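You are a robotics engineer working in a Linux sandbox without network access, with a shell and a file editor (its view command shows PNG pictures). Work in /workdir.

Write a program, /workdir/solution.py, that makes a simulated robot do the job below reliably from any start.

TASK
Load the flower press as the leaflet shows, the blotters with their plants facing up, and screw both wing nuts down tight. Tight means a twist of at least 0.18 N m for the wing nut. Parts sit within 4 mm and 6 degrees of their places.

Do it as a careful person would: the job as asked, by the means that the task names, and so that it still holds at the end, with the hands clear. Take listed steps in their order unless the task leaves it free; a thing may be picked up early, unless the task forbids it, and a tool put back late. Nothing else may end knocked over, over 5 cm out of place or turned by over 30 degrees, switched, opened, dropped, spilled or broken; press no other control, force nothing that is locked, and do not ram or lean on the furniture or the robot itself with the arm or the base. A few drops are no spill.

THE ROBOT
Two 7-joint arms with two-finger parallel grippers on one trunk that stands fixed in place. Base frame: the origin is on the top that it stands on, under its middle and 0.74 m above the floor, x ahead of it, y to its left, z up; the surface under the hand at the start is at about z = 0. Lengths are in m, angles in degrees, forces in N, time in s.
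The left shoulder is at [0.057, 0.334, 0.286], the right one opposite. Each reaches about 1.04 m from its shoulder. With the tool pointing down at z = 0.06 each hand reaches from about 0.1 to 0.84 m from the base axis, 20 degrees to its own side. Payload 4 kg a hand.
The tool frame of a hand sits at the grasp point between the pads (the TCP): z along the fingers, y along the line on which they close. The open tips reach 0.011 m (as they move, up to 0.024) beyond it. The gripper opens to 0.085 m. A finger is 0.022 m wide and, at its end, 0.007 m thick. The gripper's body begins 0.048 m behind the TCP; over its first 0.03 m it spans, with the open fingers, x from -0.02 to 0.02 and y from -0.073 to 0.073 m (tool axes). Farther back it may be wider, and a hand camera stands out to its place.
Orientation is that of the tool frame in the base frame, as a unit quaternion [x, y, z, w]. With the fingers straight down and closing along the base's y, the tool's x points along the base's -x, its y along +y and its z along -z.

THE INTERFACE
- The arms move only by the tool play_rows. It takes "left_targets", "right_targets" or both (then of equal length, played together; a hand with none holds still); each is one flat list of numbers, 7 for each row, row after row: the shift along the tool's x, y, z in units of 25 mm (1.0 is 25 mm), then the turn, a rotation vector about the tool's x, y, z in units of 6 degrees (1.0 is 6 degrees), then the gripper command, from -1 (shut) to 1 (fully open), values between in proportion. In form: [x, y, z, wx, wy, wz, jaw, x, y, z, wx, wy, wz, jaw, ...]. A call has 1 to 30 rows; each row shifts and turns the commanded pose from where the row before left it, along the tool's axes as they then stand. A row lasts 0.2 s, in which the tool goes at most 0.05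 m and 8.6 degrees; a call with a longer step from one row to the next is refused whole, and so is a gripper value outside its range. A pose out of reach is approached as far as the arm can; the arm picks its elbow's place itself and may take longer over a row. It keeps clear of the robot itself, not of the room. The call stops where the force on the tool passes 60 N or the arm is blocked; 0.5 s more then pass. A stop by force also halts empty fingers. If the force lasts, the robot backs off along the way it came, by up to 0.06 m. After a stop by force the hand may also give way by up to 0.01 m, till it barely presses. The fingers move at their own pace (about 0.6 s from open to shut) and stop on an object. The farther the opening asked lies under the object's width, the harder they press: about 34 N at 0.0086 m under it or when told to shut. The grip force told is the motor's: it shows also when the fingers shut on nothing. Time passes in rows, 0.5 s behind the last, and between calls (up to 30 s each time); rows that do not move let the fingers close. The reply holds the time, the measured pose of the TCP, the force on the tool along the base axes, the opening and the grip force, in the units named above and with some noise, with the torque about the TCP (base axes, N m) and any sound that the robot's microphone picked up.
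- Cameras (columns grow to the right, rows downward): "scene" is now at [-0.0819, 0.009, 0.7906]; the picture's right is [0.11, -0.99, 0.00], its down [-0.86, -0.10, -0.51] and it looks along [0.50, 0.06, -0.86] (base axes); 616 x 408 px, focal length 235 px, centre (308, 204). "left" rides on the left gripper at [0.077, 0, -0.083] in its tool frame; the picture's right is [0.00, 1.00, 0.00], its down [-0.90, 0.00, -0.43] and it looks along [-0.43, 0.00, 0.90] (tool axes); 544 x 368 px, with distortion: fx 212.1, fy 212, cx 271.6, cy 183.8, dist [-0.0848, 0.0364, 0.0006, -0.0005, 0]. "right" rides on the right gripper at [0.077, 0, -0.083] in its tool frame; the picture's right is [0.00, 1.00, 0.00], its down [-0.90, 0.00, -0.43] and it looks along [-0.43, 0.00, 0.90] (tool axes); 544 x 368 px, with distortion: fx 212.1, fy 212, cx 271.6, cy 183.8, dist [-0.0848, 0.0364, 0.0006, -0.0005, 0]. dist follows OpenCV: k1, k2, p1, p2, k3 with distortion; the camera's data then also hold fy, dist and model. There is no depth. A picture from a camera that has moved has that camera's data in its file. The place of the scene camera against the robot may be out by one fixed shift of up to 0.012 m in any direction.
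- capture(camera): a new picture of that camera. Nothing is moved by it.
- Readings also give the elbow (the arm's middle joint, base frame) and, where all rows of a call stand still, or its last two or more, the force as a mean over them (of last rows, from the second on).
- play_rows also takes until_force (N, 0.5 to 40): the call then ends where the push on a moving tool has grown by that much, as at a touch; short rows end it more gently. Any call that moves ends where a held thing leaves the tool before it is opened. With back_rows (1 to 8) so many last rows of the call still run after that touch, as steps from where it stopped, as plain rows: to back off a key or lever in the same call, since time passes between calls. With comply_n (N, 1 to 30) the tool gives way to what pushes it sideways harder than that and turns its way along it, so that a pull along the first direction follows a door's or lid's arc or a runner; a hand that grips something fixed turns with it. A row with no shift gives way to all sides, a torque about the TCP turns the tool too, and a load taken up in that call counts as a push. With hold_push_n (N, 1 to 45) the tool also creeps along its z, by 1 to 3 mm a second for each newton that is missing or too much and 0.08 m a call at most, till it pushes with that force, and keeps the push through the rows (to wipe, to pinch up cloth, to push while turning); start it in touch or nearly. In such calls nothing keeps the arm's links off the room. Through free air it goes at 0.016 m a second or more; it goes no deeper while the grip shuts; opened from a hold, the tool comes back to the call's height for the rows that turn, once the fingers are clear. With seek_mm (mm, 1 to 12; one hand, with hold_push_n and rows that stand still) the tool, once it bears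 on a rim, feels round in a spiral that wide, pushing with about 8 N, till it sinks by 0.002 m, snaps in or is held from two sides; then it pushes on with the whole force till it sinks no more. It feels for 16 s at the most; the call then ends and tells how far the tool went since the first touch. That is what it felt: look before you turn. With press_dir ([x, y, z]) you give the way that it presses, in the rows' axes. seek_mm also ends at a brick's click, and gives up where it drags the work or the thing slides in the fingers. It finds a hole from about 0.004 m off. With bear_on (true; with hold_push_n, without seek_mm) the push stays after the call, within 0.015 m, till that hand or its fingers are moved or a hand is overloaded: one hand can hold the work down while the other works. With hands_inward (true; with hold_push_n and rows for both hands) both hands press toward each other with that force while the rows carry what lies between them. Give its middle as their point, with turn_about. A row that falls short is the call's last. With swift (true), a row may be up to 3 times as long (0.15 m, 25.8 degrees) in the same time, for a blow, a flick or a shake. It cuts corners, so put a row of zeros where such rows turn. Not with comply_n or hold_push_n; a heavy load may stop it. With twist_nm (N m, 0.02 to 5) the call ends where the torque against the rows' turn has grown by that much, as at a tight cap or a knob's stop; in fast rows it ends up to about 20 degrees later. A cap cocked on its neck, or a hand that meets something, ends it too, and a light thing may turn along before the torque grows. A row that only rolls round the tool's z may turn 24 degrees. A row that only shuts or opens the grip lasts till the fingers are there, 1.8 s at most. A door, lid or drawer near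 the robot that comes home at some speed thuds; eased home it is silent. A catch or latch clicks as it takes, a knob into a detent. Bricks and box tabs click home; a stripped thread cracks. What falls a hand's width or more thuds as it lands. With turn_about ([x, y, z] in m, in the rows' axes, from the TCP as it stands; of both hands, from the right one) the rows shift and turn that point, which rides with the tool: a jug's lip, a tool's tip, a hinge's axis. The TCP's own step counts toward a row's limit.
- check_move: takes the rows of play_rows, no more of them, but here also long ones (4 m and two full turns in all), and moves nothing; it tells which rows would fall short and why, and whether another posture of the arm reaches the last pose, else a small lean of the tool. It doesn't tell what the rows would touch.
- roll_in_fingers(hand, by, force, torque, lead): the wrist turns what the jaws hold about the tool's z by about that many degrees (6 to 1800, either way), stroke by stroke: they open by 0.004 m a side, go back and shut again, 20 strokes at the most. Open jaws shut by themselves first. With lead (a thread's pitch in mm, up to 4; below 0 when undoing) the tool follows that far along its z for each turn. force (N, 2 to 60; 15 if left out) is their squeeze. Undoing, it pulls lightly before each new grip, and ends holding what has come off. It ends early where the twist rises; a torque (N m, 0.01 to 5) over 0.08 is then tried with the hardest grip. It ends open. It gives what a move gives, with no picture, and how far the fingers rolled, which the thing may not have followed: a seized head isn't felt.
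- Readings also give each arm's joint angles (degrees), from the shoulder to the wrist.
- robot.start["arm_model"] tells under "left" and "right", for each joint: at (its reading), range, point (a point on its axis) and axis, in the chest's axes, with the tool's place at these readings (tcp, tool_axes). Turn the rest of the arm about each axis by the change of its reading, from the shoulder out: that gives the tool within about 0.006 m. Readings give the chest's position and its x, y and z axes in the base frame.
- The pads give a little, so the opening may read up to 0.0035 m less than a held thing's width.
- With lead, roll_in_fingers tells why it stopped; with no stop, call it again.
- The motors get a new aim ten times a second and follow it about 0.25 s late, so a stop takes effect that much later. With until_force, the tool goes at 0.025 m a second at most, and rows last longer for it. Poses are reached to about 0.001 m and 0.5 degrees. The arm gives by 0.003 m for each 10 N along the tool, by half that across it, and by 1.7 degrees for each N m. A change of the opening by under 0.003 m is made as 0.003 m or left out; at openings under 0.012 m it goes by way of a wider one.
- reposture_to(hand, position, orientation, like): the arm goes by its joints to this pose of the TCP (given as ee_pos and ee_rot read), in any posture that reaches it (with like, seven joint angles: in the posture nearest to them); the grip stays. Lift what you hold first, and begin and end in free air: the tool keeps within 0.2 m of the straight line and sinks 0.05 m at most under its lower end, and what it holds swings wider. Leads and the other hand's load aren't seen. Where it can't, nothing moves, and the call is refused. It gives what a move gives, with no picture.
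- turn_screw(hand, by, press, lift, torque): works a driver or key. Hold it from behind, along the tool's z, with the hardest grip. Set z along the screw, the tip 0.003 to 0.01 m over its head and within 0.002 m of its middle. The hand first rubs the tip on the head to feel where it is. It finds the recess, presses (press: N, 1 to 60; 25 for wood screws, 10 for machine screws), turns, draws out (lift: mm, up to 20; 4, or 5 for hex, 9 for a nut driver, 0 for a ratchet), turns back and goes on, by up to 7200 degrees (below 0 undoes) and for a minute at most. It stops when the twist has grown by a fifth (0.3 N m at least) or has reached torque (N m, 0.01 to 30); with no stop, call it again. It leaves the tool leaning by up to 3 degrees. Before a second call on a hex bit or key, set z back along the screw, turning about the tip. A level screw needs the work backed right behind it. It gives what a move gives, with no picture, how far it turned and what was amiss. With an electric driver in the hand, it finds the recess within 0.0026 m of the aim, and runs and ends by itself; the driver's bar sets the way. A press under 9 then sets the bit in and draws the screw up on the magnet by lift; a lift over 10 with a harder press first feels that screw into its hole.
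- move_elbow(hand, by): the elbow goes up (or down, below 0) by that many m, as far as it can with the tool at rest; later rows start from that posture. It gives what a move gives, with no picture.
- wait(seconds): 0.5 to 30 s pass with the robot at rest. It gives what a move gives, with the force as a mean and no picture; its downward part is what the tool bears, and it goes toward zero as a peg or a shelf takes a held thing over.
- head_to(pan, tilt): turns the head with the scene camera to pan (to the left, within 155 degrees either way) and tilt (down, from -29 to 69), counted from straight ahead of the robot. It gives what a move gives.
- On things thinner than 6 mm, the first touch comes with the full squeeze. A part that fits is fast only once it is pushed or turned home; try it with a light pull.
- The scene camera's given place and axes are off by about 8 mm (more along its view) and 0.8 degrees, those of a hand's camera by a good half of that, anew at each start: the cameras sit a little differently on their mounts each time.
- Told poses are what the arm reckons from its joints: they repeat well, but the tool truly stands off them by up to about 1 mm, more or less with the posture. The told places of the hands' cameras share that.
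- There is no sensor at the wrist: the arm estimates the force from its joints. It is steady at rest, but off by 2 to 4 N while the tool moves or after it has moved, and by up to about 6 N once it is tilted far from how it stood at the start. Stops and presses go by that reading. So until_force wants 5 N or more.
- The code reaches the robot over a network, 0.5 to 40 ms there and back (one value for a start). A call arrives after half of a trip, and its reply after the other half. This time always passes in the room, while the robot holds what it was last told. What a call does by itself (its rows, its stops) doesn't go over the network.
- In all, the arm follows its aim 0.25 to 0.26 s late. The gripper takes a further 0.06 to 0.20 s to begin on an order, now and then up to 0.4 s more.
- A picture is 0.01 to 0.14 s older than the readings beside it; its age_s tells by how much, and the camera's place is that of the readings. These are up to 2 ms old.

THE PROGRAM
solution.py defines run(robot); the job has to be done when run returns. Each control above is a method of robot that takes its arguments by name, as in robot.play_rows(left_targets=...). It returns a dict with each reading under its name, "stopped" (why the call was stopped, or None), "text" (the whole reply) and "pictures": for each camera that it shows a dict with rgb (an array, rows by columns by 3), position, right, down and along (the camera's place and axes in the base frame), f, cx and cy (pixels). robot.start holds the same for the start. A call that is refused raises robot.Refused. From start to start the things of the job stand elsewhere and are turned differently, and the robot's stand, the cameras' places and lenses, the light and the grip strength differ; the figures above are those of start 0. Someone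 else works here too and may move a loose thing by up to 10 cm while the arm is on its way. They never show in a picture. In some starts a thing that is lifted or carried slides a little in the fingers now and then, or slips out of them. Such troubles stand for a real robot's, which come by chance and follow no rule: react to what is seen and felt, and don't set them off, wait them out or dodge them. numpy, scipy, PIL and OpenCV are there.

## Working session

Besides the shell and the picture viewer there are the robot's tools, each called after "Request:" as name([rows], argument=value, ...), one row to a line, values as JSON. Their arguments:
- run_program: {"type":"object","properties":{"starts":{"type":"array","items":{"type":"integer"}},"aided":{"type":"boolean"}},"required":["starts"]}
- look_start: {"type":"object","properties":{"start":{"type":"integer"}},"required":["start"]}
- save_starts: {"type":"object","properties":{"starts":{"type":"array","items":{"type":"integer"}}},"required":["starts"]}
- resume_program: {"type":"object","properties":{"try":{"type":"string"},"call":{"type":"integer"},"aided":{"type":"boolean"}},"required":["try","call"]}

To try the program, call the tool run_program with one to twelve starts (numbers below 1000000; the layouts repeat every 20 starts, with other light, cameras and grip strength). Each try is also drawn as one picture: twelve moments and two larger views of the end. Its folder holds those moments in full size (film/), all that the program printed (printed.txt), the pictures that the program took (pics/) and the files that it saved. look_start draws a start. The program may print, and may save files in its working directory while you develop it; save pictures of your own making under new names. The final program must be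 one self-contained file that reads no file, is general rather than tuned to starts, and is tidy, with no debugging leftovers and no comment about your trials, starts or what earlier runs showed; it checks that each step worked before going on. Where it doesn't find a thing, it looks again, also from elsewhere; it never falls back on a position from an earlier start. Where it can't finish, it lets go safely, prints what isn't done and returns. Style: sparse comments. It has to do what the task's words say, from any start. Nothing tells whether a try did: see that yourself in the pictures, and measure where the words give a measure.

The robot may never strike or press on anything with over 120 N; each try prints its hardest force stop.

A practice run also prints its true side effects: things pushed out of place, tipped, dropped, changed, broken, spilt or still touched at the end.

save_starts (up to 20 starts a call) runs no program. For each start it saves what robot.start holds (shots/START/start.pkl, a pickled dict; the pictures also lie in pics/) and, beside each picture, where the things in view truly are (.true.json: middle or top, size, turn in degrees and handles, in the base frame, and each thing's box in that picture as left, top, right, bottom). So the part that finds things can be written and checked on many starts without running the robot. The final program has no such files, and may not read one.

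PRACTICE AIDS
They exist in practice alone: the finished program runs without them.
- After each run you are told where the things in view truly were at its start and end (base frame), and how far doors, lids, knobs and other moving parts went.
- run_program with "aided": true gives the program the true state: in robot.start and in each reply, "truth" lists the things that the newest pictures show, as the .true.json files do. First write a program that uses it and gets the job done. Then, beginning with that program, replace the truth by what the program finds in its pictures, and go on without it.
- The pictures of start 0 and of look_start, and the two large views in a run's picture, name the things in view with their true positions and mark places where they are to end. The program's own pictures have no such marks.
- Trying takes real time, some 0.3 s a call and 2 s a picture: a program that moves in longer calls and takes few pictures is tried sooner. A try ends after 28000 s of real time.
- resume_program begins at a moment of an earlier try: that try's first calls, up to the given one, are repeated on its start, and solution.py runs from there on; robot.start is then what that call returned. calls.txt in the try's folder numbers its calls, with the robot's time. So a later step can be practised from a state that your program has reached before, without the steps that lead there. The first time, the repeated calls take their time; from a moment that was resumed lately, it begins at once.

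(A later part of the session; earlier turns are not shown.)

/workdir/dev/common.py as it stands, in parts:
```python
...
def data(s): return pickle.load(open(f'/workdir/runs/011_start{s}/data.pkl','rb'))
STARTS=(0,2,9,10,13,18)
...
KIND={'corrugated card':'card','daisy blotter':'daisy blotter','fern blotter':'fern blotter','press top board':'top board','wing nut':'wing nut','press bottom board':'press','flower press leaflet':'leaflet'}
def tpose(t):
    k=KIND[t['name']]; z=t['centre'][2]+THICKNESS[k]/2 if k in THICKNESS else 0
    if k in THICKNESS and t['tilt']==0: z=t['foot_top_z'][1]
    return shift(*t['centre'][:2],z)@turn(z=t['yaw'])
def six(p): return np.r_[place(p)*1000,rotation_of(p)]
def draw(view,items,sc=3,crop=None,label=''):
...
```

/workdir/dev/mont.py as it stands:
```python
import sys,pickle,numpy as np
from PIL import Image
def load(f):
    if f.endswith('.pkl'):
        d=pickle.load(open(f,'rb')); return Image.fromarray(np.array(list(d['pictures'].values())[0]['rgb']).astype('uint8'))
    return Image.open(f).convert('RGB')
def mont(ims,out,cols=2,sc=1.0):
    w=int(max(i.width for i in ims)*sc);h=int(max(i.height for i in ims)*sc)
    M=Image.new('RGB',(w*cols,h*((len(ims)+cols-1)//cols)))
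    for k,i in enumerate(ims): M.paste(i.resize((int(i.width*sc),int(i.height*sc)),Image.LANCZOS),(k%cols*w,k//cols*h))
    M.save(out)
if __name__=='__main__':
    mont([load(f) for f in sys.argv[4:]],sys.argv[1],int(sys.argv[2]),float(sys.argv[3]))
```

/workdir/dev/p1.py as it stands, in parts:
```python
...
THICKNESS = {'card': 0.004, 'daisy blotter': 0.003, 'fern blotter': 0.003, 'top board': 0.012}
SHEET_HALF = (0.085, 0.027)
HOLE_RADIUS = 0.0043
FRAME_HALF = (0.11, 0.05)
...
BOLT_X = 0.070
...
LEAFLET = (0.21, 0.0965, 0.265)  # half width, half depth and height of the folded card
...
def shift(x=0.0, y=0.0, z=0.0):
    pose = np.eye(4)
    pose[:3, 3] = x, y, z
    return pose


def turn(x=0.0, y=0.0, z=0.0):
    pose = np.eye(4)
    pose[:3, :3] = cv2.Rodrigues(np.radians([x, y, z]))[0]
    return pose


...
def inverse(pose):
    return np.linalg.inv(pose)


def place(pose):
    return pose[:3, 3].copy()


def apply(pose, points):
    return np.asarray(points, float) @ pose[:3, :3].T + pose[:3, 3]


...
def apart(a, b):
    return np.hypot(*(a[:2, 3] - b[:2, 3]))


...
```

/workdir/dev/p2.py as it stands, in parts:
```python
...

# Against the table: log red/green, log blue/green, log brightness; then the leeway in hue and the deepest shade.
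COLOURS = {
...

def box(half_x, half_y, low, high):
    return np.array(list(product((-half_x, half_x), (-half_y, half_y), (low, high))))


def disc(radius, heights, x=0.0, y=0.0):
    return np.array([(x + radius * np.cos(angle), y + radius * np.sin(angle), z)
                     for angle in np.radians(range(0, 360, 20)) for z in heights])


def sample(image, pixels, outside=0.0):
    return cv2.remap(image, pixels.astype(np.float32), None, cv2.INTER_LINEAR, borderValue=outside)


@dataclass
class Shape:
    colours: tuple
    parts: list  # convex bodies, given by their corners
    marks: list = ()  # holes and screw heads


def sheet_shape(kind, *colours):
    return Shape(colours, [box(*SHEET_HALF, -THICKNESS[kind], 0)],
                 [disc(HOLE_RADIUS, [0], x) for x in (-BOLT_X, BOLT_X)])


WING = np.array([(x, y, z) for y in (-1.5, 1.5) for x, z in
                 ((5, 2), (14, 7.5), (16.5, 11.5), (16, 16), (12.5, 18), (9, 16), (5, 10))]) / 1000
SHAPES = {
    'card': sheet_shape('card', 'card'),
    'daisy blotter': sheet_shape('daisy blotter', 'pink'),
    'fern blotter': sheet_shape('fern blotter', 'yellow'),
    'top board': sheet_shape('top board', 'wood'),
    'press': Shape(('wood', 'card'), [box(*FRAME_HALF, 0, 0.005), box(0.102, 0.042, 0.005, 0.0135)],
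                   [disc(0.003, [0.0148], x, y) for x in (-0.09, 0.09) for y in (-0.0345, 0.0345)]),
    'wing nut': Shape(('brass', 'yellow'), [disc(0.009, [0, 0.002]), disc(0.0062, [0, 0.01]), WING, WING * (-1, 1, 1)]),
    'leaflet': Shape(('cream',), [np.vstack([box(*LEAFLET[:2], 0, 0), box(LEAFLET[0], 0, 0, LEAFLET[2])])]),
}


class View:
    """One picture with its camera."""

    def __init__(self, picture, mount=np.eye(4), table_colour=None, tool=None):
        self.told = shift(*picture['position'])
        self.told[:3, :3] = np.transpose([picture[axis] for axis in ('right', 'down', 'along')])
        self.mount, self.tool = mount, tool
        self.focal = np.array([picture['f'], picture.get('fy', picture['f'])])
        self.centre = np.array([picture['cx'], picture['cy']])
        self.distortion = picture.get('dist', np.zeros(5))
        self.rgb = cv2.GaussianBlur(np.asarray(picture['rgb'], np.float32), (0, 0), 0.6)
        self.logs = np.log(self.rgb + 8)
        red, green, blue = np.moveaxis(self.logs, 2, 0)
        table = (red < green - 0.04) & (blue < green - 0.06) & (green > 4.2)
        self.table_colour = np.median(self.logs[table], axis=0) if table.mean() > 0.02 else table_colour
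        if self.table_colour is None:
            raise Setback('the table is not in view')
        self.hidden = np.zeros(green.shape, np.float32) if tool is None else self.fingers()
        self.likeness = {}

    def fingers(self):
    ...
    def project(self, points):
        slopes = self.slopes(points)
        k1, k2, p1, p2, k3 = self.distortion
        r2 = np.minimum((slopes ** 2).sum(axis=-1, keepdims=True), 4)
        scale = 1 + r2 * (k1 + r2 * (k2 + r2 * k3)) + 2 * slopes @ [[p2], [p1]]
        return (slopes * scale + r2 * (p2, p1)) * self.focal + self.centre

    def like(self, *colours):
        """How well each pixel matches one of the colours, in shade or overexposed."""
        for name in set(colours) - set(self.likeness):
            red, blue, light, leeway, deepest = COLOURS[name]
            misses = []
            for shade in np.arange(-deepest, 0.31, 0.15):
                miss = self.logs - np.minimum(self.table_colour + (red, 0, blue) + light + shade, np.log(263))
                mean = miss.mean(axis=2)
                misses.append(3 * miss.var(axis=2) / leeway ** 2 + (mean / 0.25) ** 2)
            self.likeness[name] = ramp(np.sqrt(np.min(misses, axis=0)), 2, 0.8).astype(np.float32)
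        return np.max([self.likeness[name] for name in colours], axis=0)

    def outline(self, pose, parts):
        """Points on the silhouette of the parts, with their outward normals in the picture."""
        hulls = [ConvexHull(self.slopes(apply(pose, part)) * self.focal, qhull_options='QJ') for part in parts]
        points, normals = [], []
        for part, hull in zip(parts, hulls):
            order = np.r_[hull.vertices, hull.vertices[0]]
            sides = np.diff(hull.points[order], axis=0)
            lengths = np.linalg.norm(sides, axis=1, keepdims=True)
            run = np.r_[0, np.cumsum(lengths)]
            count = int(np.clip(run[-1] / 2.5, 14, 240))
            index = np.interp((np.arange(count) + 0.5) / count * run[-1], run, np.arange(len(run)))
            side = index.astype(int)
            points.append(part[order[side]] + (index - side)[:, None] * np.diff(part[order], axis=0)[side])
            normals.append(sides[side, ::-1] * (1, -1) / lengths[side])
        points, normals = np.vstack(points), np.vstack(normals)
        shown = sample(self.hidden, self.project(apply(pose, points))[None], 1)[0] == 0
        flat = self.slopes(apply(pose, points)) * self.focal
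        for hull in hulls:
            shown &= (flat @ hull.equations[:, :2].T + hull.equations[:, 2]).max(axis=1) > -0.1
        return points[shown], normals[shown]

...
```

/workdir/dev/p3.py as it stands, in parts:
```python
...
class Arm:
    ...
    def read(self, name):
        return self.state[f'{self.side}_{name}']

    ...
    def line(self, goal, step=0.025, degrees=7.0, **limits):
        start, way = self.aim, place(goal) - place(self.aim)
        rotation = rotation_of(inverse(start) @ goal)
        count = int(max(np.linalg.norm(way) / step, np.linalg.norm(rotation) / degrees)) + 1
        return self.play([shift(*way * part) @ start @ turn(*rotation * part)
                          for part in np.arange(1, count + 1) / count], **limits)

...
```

```bash
cd /workdir/dev && python3 - <<'EOF'
s=open('p2.py').read()
a=s.index("# Against the table"); b=s.index("def box(")
s=s[:a]+'''# Against the table: log red/green, log blue/green and log brightness; then leeway in hue and deepest shade.
COLOURS = {
    'table': (0.0, 0.0, 0.0, 0.04, 0.9),
    'card': (0.385, -0.15, -0.05, 0.05, 0.6),
    'wood': (0.29, -0.07, 0.2, 0.05, 0.75),
    'pink': (0.50, 0.31, 0.07, 0.07, 0.45),
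    'yellow': (0.21, -0.25, 0.38, 0.05, 0.3),
    'leaf': (-0.1, -0.35, -0.1, 0.1, 0.3),
    'red': (1.05, 0.05, -0.7, 0.2, 0.3),
    'violet': (0.50, 0.70, -0.5, 0.17, 0.3),
    'cream': (0.19, 0.07, 0.0, 0.03, 0.6),
    'grey': (0.16, 0.2, 0.2, 0.04, 1.05),
    'brass': (0.40, -0.7, -0.3, 0.17, 0.75),
}


'''+s[b:]
a=s.index("@dataclass\nclass Shape"); b=s.index("class View")
s=s[:a]+'''@dataclass
class Patch:
    """Part of a look from above: the band from near to far round a rectangle, and what its colours count."""
    colours: str
    weight: float
    half: tuple
    near: float = -1.0
    far: float = 0.0
    centre: tuple = (0.0, 0.0)

    def kernel(self, points):
        out = np.abs(points[..., :2] - self.centre) - self.half
        distance = np.linalg.norm(np.maximum(out, 0), axis=-1) + np.minimum(out.max(axis=-1), 0)
        inside = (distance > self.near) & (distance <= self.far)
        return self.weight * inside / inside.sum()


@dataclass
class Shape:
    colours: str
    height: float  # at which the pattern is looked for
    pattern: list
    parts: list  # convex bodies, given by their corners
    marks: list = ()  # holes and screw heads


def sheet_shape(kind, colours, *pattern):
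    around = [Patch(colours, -0.7, SHEET_HALF, 0.004, 0.014), Patch('table', 0.3, SHEET_HALF, 0.004, 0.02)]
    return Shape(colours, 0.018, [*pattern, *around], [box(*SHEET_HALF, -THICKNESS[kind], 0)],
                 [disc(HOLE_RADIUS, [0], x) for x in (-BOLT_X, BOLT_X)])


WING = np.array([(x, y, z) for y in (-1.5, 1.5) for x, z in
                 ((5, 2), (14, 7.5), (16.5, 11.5), (16, 16), (12.5, 18), (9, 16), (5, 10))]) / 1000
SHAPES = {
    'card': sheet_shape('card', 'card wood', Patch('card wood', 0.4, SHEET_HALF), Patch('card', 0.4, SHEET_HALF),
                        Patch('red violet pink', -2, (0.05, 0.012))),
    'daisy blotter': sheet_shape('daisy blotter', 'pink', Patch('pink', 1.1, SHEET_HALF)),
    'fern blotter': sheet_shape('fern blotter', 'yellow leaf', Patch('yellow', 0.9, SHEET_HALF),
                                Patch('leaf', 0.8, (0.05, 0.018))),
    'top board': sheet_shape('top board', 'wood card', Patch('wood card', 0.4, SHEET_HALF),
                             Patch('violet pink', 0.4, (0, 0), far=0.013),
                             *(Patch('red pink', 0.3, (0, 0), far=0.013, centre=(x, 0)) for x in (-0.037, 0.037)),
                             Patch('pink', -1.5, SHEET_HALF, -0.01)),
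    'press': Shape('wood card', 0.01,
                   [Patch('wood card', 0.8, FRAME_HALF), Patch('wood card', -0.7, FRAME_HALF, 0.004, 0.016),
                    Patch('table pink', -1, FRAME_HALF), Patch('table', 0.3, FRAME_HALF, 0.004, 0.016)],
                   [box(*FRAME_HALF, 0, 0.005), box(0.102, 0.042, 0.005, 0.0135)],
                   [disc(0.003, [0.0148], x, y) for x in (-0.09, 0.09) for y in (-0.0345, 0.0345)]),
    'wing nut': Shape('brass yellow', 0.007,
                      [Patch('brass yellow', 0.8, (0, 0), far=0.009), Patch('table', -0.4, (0, 0), far=0.009),
                       Patch('brass yellow leaf red violet pink cream', -1, (0, 0), 0.02, 0.03),
                       Patch('red violet pink grey', -1.5, (0, 0), far=0.016),
                       Patch('table', 0.4, (0, 0), 0.018, 0.028)],
                      [disc(0.009, [0, 0.002]), disc(0.0062, [0, 0.01]), WING, WING * (-1, 1, 1)]),
    'leaflet': Shape('cream', 0.0,
                     [Patch('cream', 0.8, (0.2, 0.035), centre=(0, 0.04 - LEAFLET[1])),
                      Patch('table', 0.5, (0.21, 0.01), centre=(0, -0.012 - LEAFLET[1])),
                      Patch('table', -0.8, (0.21, 0.01), centre=(0, 0.012 - LEAFLET[1]))],
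                     [np.vstack([box(*LEAFLET[:2], 0, 0), box(LEAFLET[0], 0, 0, LEAFLET[2])])]),
}


'''+s[b:]
s=s.replace("        self.likeness = {}\n","        self.shares = self.classify()\n")
a=s.index("    def like("); b=s.index("    def outline(")
s=s[:a]+'''    def classify(self):
        """Each colour's share in each pixel, allowing for shade and overexposure."""
        odds = {}
        for name, (red, blue, light, leeway, deepest) in COLOURS.items():
            metric = ((np.eye(3) - 1 / 3) / leeway + 1.3).astype(np.float32)
            pixels = np.moveaxis(self.logs @ metric, 2, 0).copy()
            shades = np.arange(-deepest, 0.16, 0.15)[:, None]
            tones = np.minimum(self.table_colour + (red, 0, blue) + light + shades, np.log(263)) @ metric
            miss = np.min([((pixels - tone[:, None, None]) ** 2).sum(axis=0) for tone in np.float32(tones)], axis=0)
            odds[name] = np.exp(-miss / 2) / leeway ** 2
        total = sum(odds.values()) + 2
        return {name: odd / total for name, odd in odds.items()}

    def like(self, colours):
        return sum(self.shares[name] for name in colours.split())

    def scan(self, shape, around, radius, least=0.35):
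        """Level poses near a place where the picture shows the shape's pattern, best first, with their scores."""
        size = max(np.hypot(*np.abs(patch.centre) + patch.half) + patch.far for patch in shape.pattern)
        cell = size / 22
        ground = square_grid(radius + size, cell) + (*place(around)[:2], shape.height)
        pixels, stencil = self.project(ground), square_grid(size, cell)
        maps = [sample(self.like(patch.colours), pixels) for patch in shape.pattern]
        yaws = range(0, shape.period, 6)
        scores = np.array([sum(cv2.filter2D(image, -1, patch.kernel(apply(turn(z=-yaw), stencil)))
                               for image, patch in zip(maps, shape.pattern)) for yaw in yaws])
        best = scores.max(axis=0) * (np.linalg.norm((ground - place(around))[..., :2], axis=2) < radius)
        found = []
        while best.max() > least and len(found) < 6:
            row, column = np.unravel_index(best.argmax(), best.shape)
            pose = shift(*ground[row, column, :2]) @ turn(z=yaws[scores[:, row, column].argmax()])
            found.append((best.max(), pose))
            best[(np.abs(apply(inverse(pose), ground)[..., :2]) < 1.7 * np.vstack(shape.parts).max(axis=0)[:2]).all(axis=2)] = 0
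        return found

'''+s[b:]
s=s.replace("def sample(image",'''def square_grid(half, cell):
    steps = np.arange(-round(half / cell), round(half / cell) + 1) * cell
    return np.dstack(np.meshgrid(steps, steps, 0))


def sample(image''')
s=s.replace("    marks: list = ()  # holes and screw heads\n","    marks: list = ()  # holes and screw heads\n    period: int = 180  # of the pattern, when turned\n")
s=s.replace("WING * (-1, 1, 1)]),","WING * (-1, 1, 1)], period=1),").replace("0, 0, LEAFLET[2])])]),","0, 0, LEAFLET[2])])], period=360),")
open('p2.py','w').write(s)
EOF
cat > t_scan.py <<'EOF'
from common import *
import time
items=[]
for s in STARTS:
    T,out=data(s)
    T={(t['name'],tuple(t['centre'])):t for t in T+[t for o in out[3:] for t in o[2]['truth']]}.values()
    items+=[(f'{s}/{i}',out[i][2]['picture'],T) for i in (0,1)]
for d in sorted(glob.glob('/workdir/shots/*'),key=lambda d:int(d.split('/')[-1])):
    T=[t for c in('scene','left','right') for t in json.load(open(f'{d}/pics/000_{c}.true.json'))['things']]
    items.append((d.split('/')[-1],pickle.load(open(d+'/start.pkl','rb'))['pictures']['scene'],T))
for name,p,T in items:
    t0=time.time(); v=View(p); line=name+':'
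    for k,sh in SHAPES.items():
        tp=[tpose(t) for t in T if KIND.get(t['name'])==k]+[shift(*t['centre'][:2])@turn(z=t['yaw']) for t in T if k=='leaflet' and k in t['name']]
        line+=' |'+k[:3]
        for sc,pose in v.scan(sh,shift(.35,.15),.75):
            e=min([apart(pose,q) for q in tp]+[1]); line+=' %.2f'%sc+('' if e<.04 else '!')
    print(line,'%.1f'%(time.time()-t0))
EOF
python3 t_scan.py
```

```text
0/0: |car 0.80 0.76 0.69 0.45! 0.37! 0.37! |dai 1.08 0.44! 0.43! 0.40! 0.36! |fer 0.82 0.37! 0.36! |top 0.89! 0.73 0.69! 0.69! 0.65! 0.54! |pre 0.95 |win 0.72 0.61 0.37! 0.35! |lea 1.07! 1.02! 0.87! 0.75! 0.73! 0.72! 5.3
0/1: |car 0.79 0.76 0.70 0.47! 0.37! 0.37! |dai 1.10 0.43! 0.43! 0.36! |fer 0.81 0.37! 0.35! 0.35! |top 0.88! 0.81 0.69! 0.64! 0.63! 0.54! |pre 0.93 |win 0.68 0.55 0.36! 0.36! |lea 1.10! 1.04! 0.87! 0.75! 0.75! 0.70! 5.6
2/0: |car 0.79 0.72 0.72 0.37! 0.37! 0.37! |dai 1.12 0.45! 0.45! 0.38! 0.38! 0.36! |fer 0.91 0.39! 0.37! |top 0.87 0.74! 0.66! 0.51! 0.51! 0.49! |pre 0.98 0.47! 0.40! |win 0.68 0.55 0.48! 0.48! 0.44! 0.40! |lea 1.26! 1.18! 0.90! 0.68 0.66! 0.61! 4.7
2/1: |car 0.78 0.73 0.72 0.38! 0.37! 0.37! |dai 1.11 0.45! 0.45! 0.38! 0.36! 0.36! |fer 0.90 0.40! 0.36! |top 0.87 0.75! 0.66! 0.52! 0.50! 0.48! |pre 0.94 0.47! 0.39! |win 0.70 0.52 0.50! 0.48! 0.45! 0.38! |lea 1.26! 1.19! 0.91! 0.67 0.67! 0.63! 4.6
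9/0: |car 0.77 0.76 0.65 0.38! 0.37! 0.37! |dai 1.10 0.44! 0.43! 0.42! |fer 0.82 0.45! 0.42! |top 0.75! 0.75 0.74! 0.54! 0.52! 0.50! |pre 0.91 0.40! |win 0.74 0.64 0.36! 0.36! |lea 0.99! 0.97! 0.86! 0.78! 0.77! 0.77! 4.6
9/1: |car 0.78 0.77 0.67 0.43! 0.38! 0.38! |dai 1.10 0.44! 0.43! 0.36! 0.36! |fer 0.83 0.44! 0.41! |top 0.85! 0.75! 0.74 0.56! 0.53! 0.51! |pre 0.93 0.39! |win 0.80 0.71 0.42! 0.38! 0.37! |lea 1.01! 1.01! 0.84! 0.77! 0.77! 0.71! 4.8
10/0: |car 0.82 0.71 0.45! 0.37! 0.37! 0.37! |dai 1.10 0.44! 0.43! 0.37! 0.36! 0.36! |fer |top 0.88! 0.72! 0.60 0.59! 0.54! 0.52! |pre 0.85 0.44! |win 0.94! 0.76 |lea 1.27! 1.21! 0.78! 0.65! 0.54 0.52! 4.6
10/1: |car 0.78 0.72 0.48! 0.38! 0.37! 0.36! |dai 1.07 0.44! 0.43! 0.37! 0.36! 0.35! |fer 0.63! 0.41! 0.40! 0.38! 0.36! |top 0.88! 0.77 0.72! 0.58! 0.53! 0.52! |pre 0.90 0.42! |win 0.96! 0.94! 0.89! 0.86 0.38! 0.36! |lea 0.81! 0.80! 0.66! 0.66! 0.61! 0.59! 4.6
13/0: |car 0.79 0.74 0.60 0.37! 0.36! 0.35! |dai 0.99 0.43! 0.42! |fer 0.68 0.41! 0.41! |top 0.86! 0.82 0.66! 0.65! 0.55! 0.52! |pre 0.77 0.36! |win 0.80 0.55 0.42! 0.40! 0.37! 0.37! |lea 1.10! 0.83! 0.75! 0.75! 0.74! 0.70! 4.8
13/1: |car 0.77 0.75 0.60 0.46! 0.37! 0.36! |dai 1.01 0.43! 0.42! 0.36! |fer 0.72 0.42! 0.41! |top 0.87! 0.81 0.67! 0.60! 0.56! 0.56! |pre 0.80 0.37! |win 0.74 0.69 0.38! 0.38! 0.37! 0.36! |lea 1.09! 0.84! 0.76! 0.75! 0.74! 0.73! 5.1
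18/0: |car 0.81 0.75 0.72 0.46! 0.39! 0.38! |dai 1.06 0.44! 0.43! 0.35! |fer 0.93 0.42! 0.38! |top 0.65! 0.60 0.59! 0.56! 0.54! 0.53! |pre 0.83 0.40! |win 0.70 0.64 0.50! 0.45! 0.44! 0.44! |lea 1.00! 0.86! 0.72! 0.69! 0.65! 0.65! 5.1
18/1: |car 0.80 0.74 0.73 0.45! 0.40! 0.38! |dai 1.08 0.45! 0.44! 0.35! |fer 0.94 0.42! 0.39! |top 0.66! 0.60 0.58! 0.55! 0.53! 0.53! |pre 0.86 0.43! 0.36! |win 0.66 0.65 0.51! 0.48! 0.48! 0.44! |lea 1.15! 1.02! 0.85! 0.71! 0.69! 0.65! 5.2
0: |car 0.79 0.77 0.70 0.45! 0.37! 0.37! |dai 1.09 0.44! 0.43! 0.40! 0.36! |fer 0.84 0.37! 0.37! 0.35! |top 0.89! 0.74 0.68! 0.61! 0.55! 0.51! |pre 0.95 0.36! |win 0.71 0.55 0.39! 0.38! |lea 1.07! 0.89! 0.75! 0.75! 0.74! 0.73! 5.4
1: |car 0.81 0.77 0.68 0.39! 0.38! 0.38! |dai 1.12 0.45! 0.45! 0.36! 0.35! |fer 0.89 0.41! 0.39! |top 1.02 0.63! 0.56! 0.49! 0.45! 0.45! |pre 0.96 0.38! |win 0.76 0.63 0.42! 0.41! |lea 0.95! 0.82! 0.76! 0.76! 0.75! 0.74! 5.2
2: |car 0.79 0.72 0.72 0.37! 0.37! 0.37! |dai 1.11 0.45! 0.45! 0.36! 0.36! 0.36! |fer 0.93 0.41! 0.37! |top 0.87 0.73! 0.65! 0.52! 0.49! 0.47! |pre 0.97 0.48! 0.40! |win 0.95 0.63 0.48! 0.48! 0.45! 0.40! |lea 1.26! 1.18! 0.92! 0.69 0.61! 0.58! 5.4
3: |car 0.74 0.67 0.57 0.38! 0.38! 0.36! |dai 0.98 0.43! 0.41! 0.35! |fer 0.61 0.41! 0.40! 0.37! |top 0.84! 0.82 0.57! 0.54! 0.50! 0.47! |pre 0.75 0.36! |win 0.93 0.88 0.40! 0.40! 0.36! 0.35! |lea 1.03! 0.80! 0.74! 0.74! 0.72! 0.64 5.2
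4: |car 0.80 0.67 0.64 0.39! 0.38! 0.38! |dai 0.93 0.43! 0.41! 0.36! 0.36! |fer 0.63 |top 0.64! 0.62! 0.62 0.56! 0.50! 0.50! |pre 0.98 0.52! |win 0.80 0.79 0.38! |lea 1.17! 1.10! 0.86! 0.71 0.56! 0.53! 5.4
5: |car 0.80 0.74 0.70 0.38! 0.37! 0.36! |dai 1.08 0.44! 0.44! 0.38! |fer 0.92 0.39! 0.38! |top 1.03 0.71! 0.67! 0.54! 0.53! 0.52! |pre 0.93 0.46! |win 0.81 0.78 0.47! 0.47! 0.47! 0.46! |lea 1.18! 0.89! 0.84! 0.76! 0.73! 0.60! 5.7
6: |car 0.80 0.76 0.67 0.38! 0.37! 0.37! |dai 1.03 0.43! 0.43! |fer 0.75 0.42! 0.39! 0.36! |top 0.64! 0.60! 0.56! 0.52! 0.52! 0.52! |pre 0.81 |win 0.72 0.67 0.37! 0.36! |lea 0.97! 0.90! 0.84! 0.69! 0.66 0.60! 5.6
7: |car 0.77 0.66 0.60 0.37! 0.37! 0.36! |dai 1.13 0.46! 0.45! 0.38! |fer 0.88 0.39! 0.37! |top 0.92 0.68! 0.67! 0.52! 0.51! 0.49! |pre 0.99 0.46! 0.41! 0.38! |win 0.80 0.76! 0.44! 0.40! 0.40! 0.37! |lea 1.26! 0.82! 0.79! 0.74! 0.70! 0.62! 5.4
8: |car 0.79 0.76 0.65 0.37! 0.37! 0.37! |dai 1.08 0.44! 0.44! 0.39! 0.39! 0.37! |fer 0.81 0.35! |top 0.78 0.74! 0.61! 0.56! 0.50! 0.47! |pre 0.96 0.36! |win 0.73 0.66 0.41! 0.36! |lea 1.04! 0.88! 0.78! 0.77! 0.76! 0.75! 5.2
9: |car 0.80 0.78 0.68 0.38! 0.38! 0.38! |dai 1.12 0.45! 0.43! 0.36! 0.36! |fer 0.85 0.44! 0.42! |top 0.79 0.75! 0.56! 0.54! 0.54! 0.50! |pre 0.93 0.41! |win 0.72 0.64 0.41! 0.38! |lea 1.01! 0.84! 0.78! 0.77! 0.75! 0.57! 5.2
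10: |car 0.83 0.72 0.46 0.45! 0.38! 0.37! |dai 1.12 0.44! 0.44! 0.36! 0.36! 0.35! |fer 0.44! |top 0.87! 0.73! 0.61 0.59! 0.54! 0.52! |pre 0.86! 0.47! |win 0.94! 0.72 0.38! 0.37! |lea 1.27! 1.21! 0.78! 0.66! 0.56 0.52! 7.2
11: |car 0.81 0.78 0.72 0.38! 0.38! 0.37! |dai 1.15 0.46! 0.46! |fer 0.86 0.38! 0.37! 0.35! |top 0.92 0.75! 0.64! 0.57! 0.52! 0.51! |pre 1.00 0.48! |win 0.92 0.57 0.49! 0.43! 0.42! 0.41! |lea 1.16! 1.15! 0.84! 0.80! 0.64! 0.62 6.6
12: |car 0.83 0.73 0.70 0.39! 0.38! 0.38! |dai 1.14 0.46! 0.45! 0.35! |fer 0.95 0.44! 0.41! |top 1.08 0.73! 0.66! 0.54! 0.53! 0.53! |pre 0.97 0.46! 0.40! 0.35! |win 0.94 0.72 0.50! 0.49! 0.47! 0.46! |lea 1.22! 1.20! 0.87! 0.79! 0.77! 0.68! 5.0
13: |car 0.79 0.74 0.60 0.37! 0.36! 0.36! |dai 1.01 0.43! 0.43! |fer 0.68 0.42! 0.42! 0.36! |top 0.85 0.85! 0.61! 0.55! 0.52! 0.51! |pre 0.83 0.37! |win 0.82! 0.69 0.41! 0.39! 0.37! 0.37! |lea 1.11! 0.83! 0.77! 0.75! 0.75! 0.65! 5.4
14: |car 0.76 0.72 0.51 0.37! 0.37! 0.36! |dai 1.11 0.46! 0.44! 0.38! 0.37! 0.36! |fer 0.61 0.39! 0.37! |top 0.91 0.80! 0.66! 0.53! 0.47! 0.47! |pre 0.94 0.40! 0.36! |win 0.69 0.54 |lea 0.89! 0.77! 0.75! 0.67! 0.59! 0.56! 4.9
15: |car 0.80 0.77 0.38! 0.38! 0.38! 0.37! |dai 1.13 0.45! 0.45! |fer 0.44! 0.37! 0.36! |top 0.86! 0.68! 0.63! 0.59 0.55! 0.51! |pre 0.94 0.50! |win 0.80 0.73 |lea 1.23! 0.78! 0.68! 0.58! 0.51! 0.51! 4.9
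16: |car 0.82 0.73 0.62 0.38! 0.38! 0.37! |dai 1.08 0.45! 0.44! 0.38! 0.38! 0.35! |fer 0.73 0.38! 0.37! |top 1.08 0.53! 0.53! 0.51! 0.47! 0.42! |pre 0.94 0.40! |win 0.84 0.82 0.37! |lea 0.84! 0.77! 0.76! 0.76! 0.72! 0.56 5.0
17: |car 0.75 0.71 0.69 0.37! 0.36! 0.35! |dai 0.98 0.43! 0.43! 0.40! 0.39! 0.35! |fer 0.93 0.39! 0.37! |top 0.81 0.67! 0.65! 0.55! 0.54! 0.47! |pre 0.97 0.45! |win 0.75 0.69! 0.48! 0.42! 0.40! 0.37! |lea 0.98! 0.72! 0.70! 0.61! 0.58! 0.55! 5.1
18: |car 0.81 0.75 0.72 0.46! 0.39! 0.37! |dai 1.04 0.44! 0.43! 0.36! |fer 0.99 0.43! 0.38! |top 0.67! 0.67! 0.60 0.57! 0.54! 0.53! |pre 0.87 0.43! |win 0.72 0.62 0.52! 0.47! 0.47! 0.47! |lea 1.00! 0.74! 0.70! 0.67 0.65! 0.64! 5.3
19: |car 0.79 0.74 0.69 0.39! 0.39! 0.38! |dai 1.10 0.45! 0.45! 0.40! 0.38! 0.36! |fer 0.97 0.39! 0.38! |top 0.96 0.73! 0.67! 0.55! 0.51! 0.49! |pre 0.96 0.47! |win 0.92 0.73 0.50! 0.49! 0.48! 0.48! |lea 1.23! 1.18! 0.77! 0.68 0.65! 0.61! 5.2
```

```bash
cd /workdir/dev && cat > /tmp/s.py <<'EOF'
import sys; sys.path.insert(0,'/workdir/dev')
from common import *
ims=[]
PAL=dict(table=(0,120,0),card=(170,100,40),wood=(240,200,130),pink=(255,130,200),yellow=(255,255,0),leaf=(0,255,0),red=(255,0,0),violet=(130,0,255),cream=(255,255,255),grey=(120,120,120),brass=(0,255,255))
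for s in (0,18,10):
    T,out=data(s); v=View(out[1][2]['picture'])
    it=[]
    im=draw(v,[(tpose(t),SHAPES['leaflet'].parts) for t in T if t['name']=='flower press leaflet'],1.5); d=ImageDraw.Draw(im)
    for k in('top board','leaflet','wing nut'):
        for sc,p in v.scan(SHAPES[k],shift(.35,.15),.75,.5):
            u=v.project(apply(p,[(-.05,0,0),(.05,0,0),(0,0,0)]))*1.5; d.line([*u[0],*u[1]],fill=(255,0,0)); d.text(tuple(u[2]),'%s %.2f'%(k[:3],sc),fill=(255,0,0))
            if k=='leaflet' and sc>.9: print([six(inverse(shift(*t['centre'][:2])@turn(z=t['yaw']))@p)[[0,1,5]] for t in T if 'leaflet' in t['name']])
    ims+=[im,Image.fromarray(sum(v.shares[c][...,None]*PAL[c] for c in PAL).astype('uint8')).resize(im.size)]
mont(ims,'/tmp/b.png',2,1)
EOF
python3 /tmp/s.py
```

```text
[array([-360.82, -782.44, -177.  ]), array([ 413.35, -759.29, -175.  ])]
[array([-1019.58,  -790.19,  -177.  ]), array([-244.74, -790.02, -175.  ])]
[array([ 529.44, -581.06,  180.  ]), array([-301.22, -779.92,  179.  ])]
[array([1044.57, -581.06,  180.  ]), array([ 213.84, -788.91,  179.  ])]
```

View /tmp/b.png

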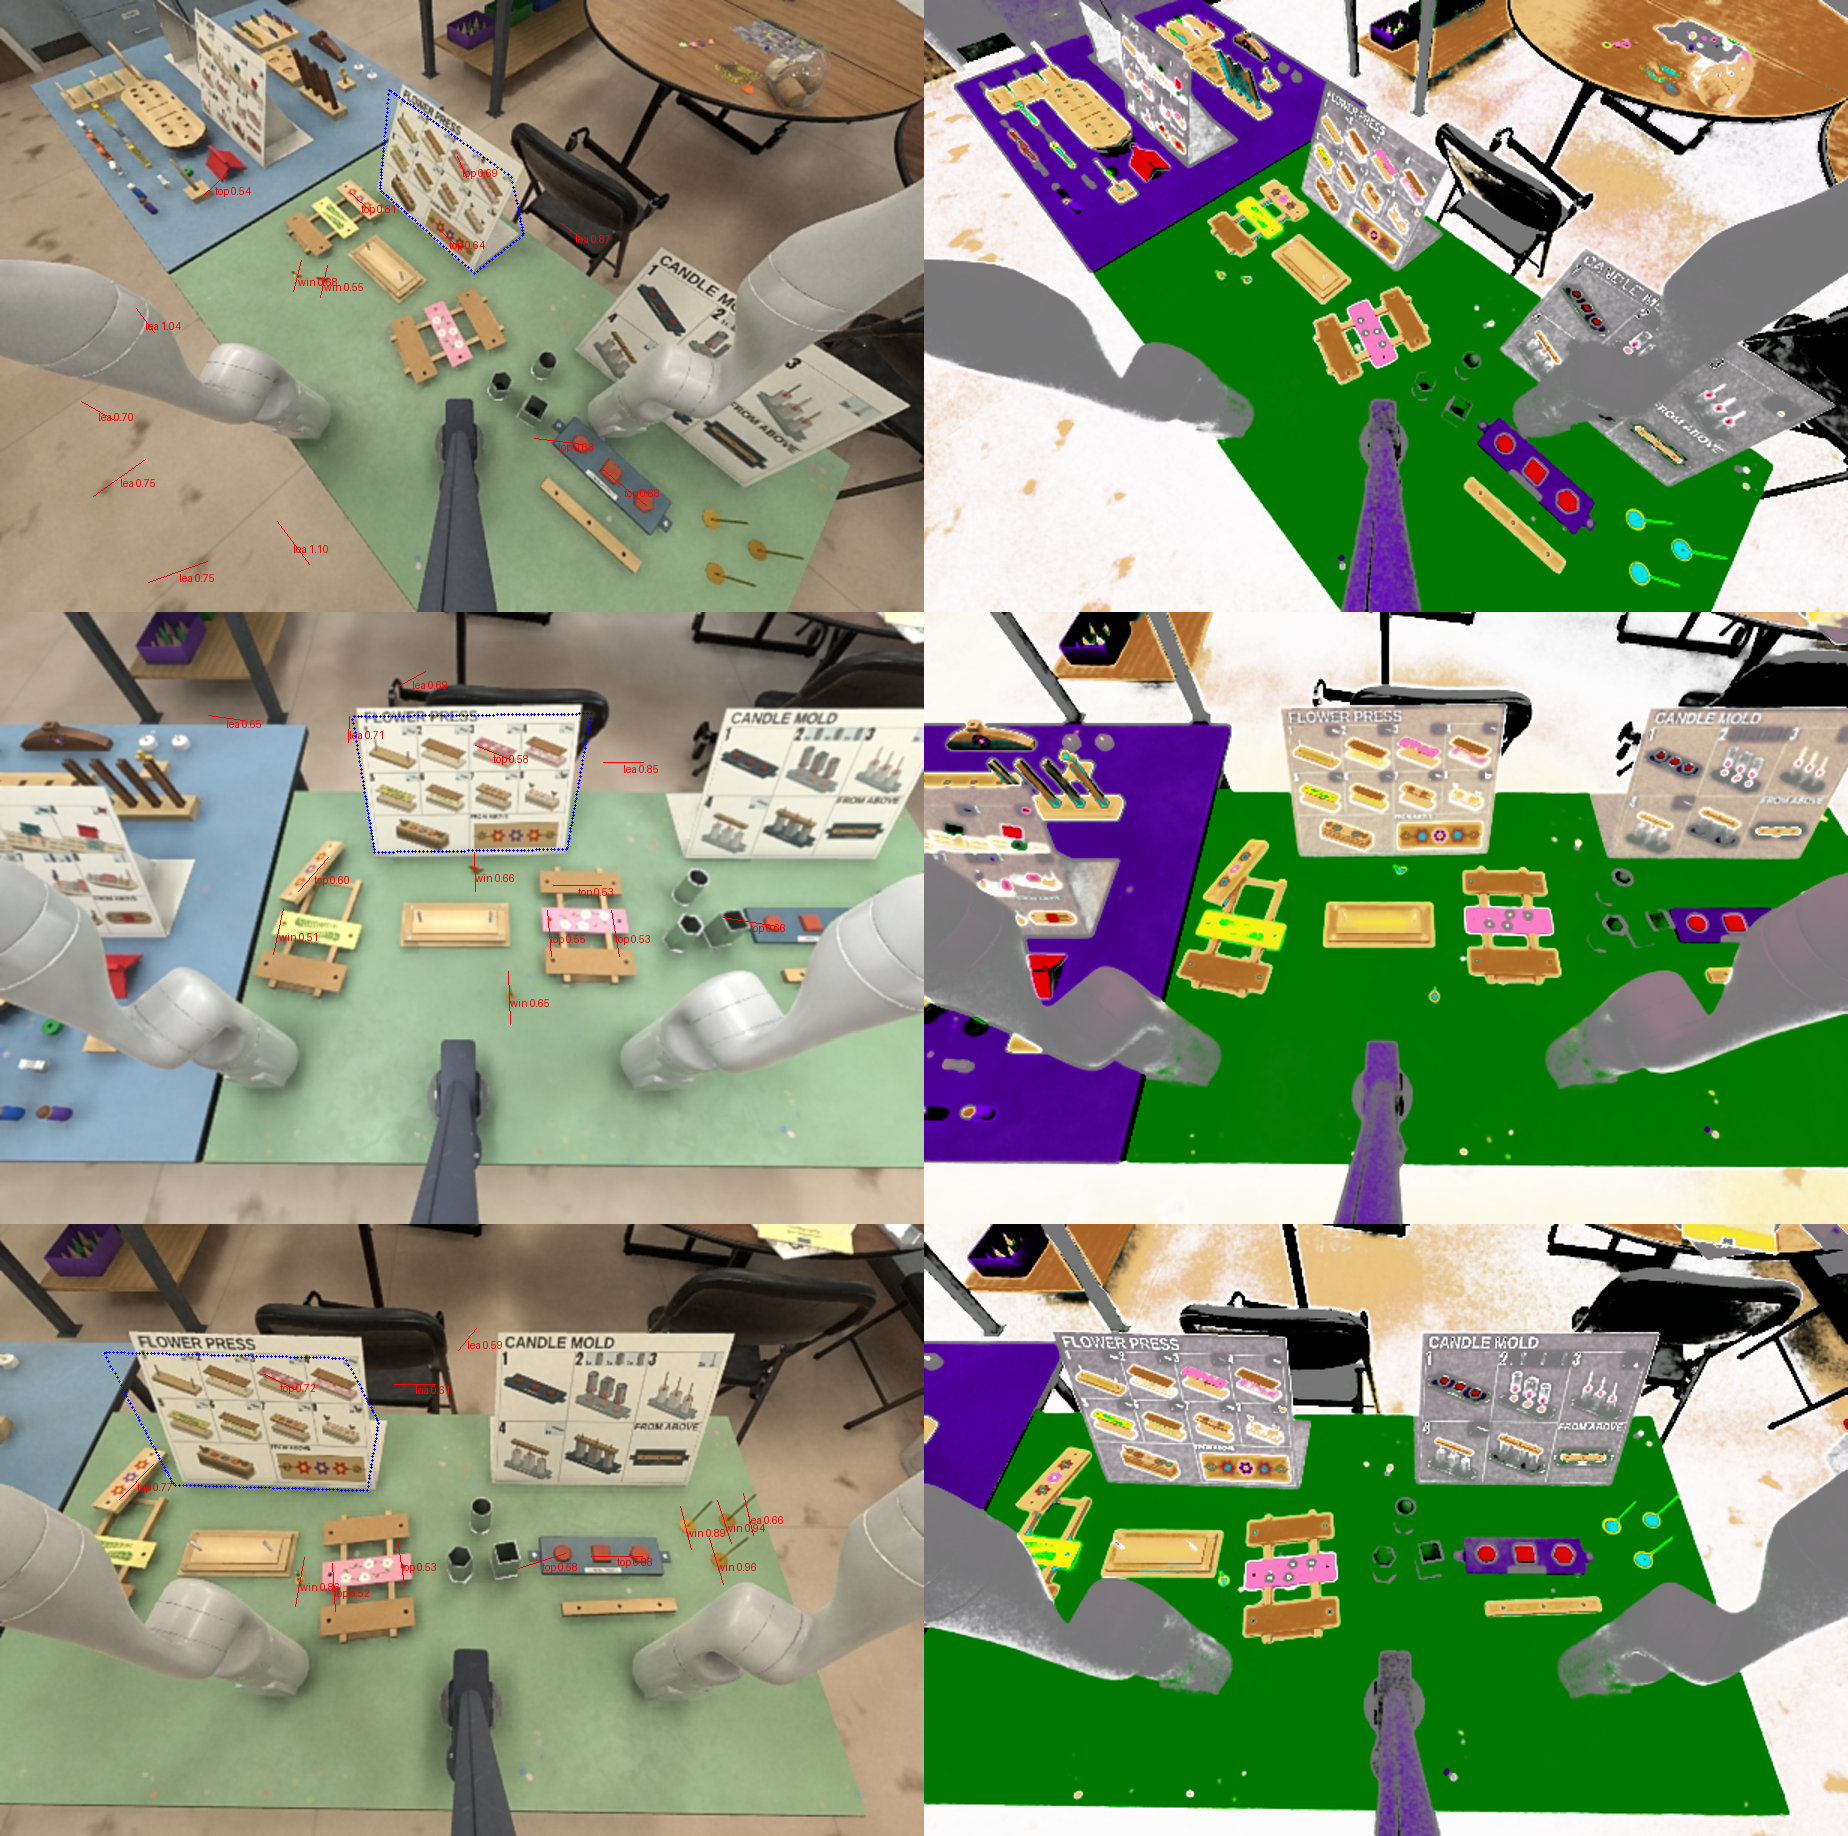

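```bash
cd /workdir/dev && cat > /tmp/s.py <<'EOF'
import sys; sys.path.insert(0,'/workdir/dev')
from common import *
from scipy.optimize import least_squares
for s,px in ((0,[(403,85),(531,175)]),(18,[(358,707-612),(582,705-612)]),(10,[(130,108),(363,110)])):
    T,out=data(s); v=View(out[1][2]['picture']); L=[tpose(t) for t in T if t['name']=='flower press leaflet'][0]
    r=least_squares(lambda q:(v.project(apply(L,[(q[2]-.21,q[0],q[1]),(q[2]+.21,q[0],q[1])]))-np.array(px)/1.5).ravel(),[0,.26,0]); print(s,r.x*1000,r.fun)
ims=[]
for s,i in((0,12),(0,13),(9,12),(2,11)):
    T,out=data(s); cal=pickle.load(open('cal.pkl','rb')); v=View(out[i][2]['picture'],cal[s,'left'][1]); L=[tpose(t) for t in T if t['name']=='flower press leaflet'][0]
    ims.append(draw(v,[(L,SHAPES['leaflet'].parts)],1.4))
T,out=data(0); v=View(out[2][2]['picture']); L=[tpose(t) for t in T if t['name']=='flower press leaflet'][0]
ims.append(draw(v,[(L,SHAPES['leaflet'].parts)],3.4,(760,515)))
T,out=data(2); v=View(out[1][2]['picture']); ims.append(draw(v,[],4).crop((0,350,760,865)))
mont(ims,'/tmp/b.png',2,1)
EOF
python3 /tmp/s.py
```

```text
0 [ 19.42 281.26  35.86] [-0.3   0.44  0.25 -0.37]
18 [ 59.51 237.78  -0.03] [ 0.    0.22 -0.   -0.22]
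10 [ 58.94 263.03  22.72] [ 0.03 -1.18 -0.03  1.17]
```

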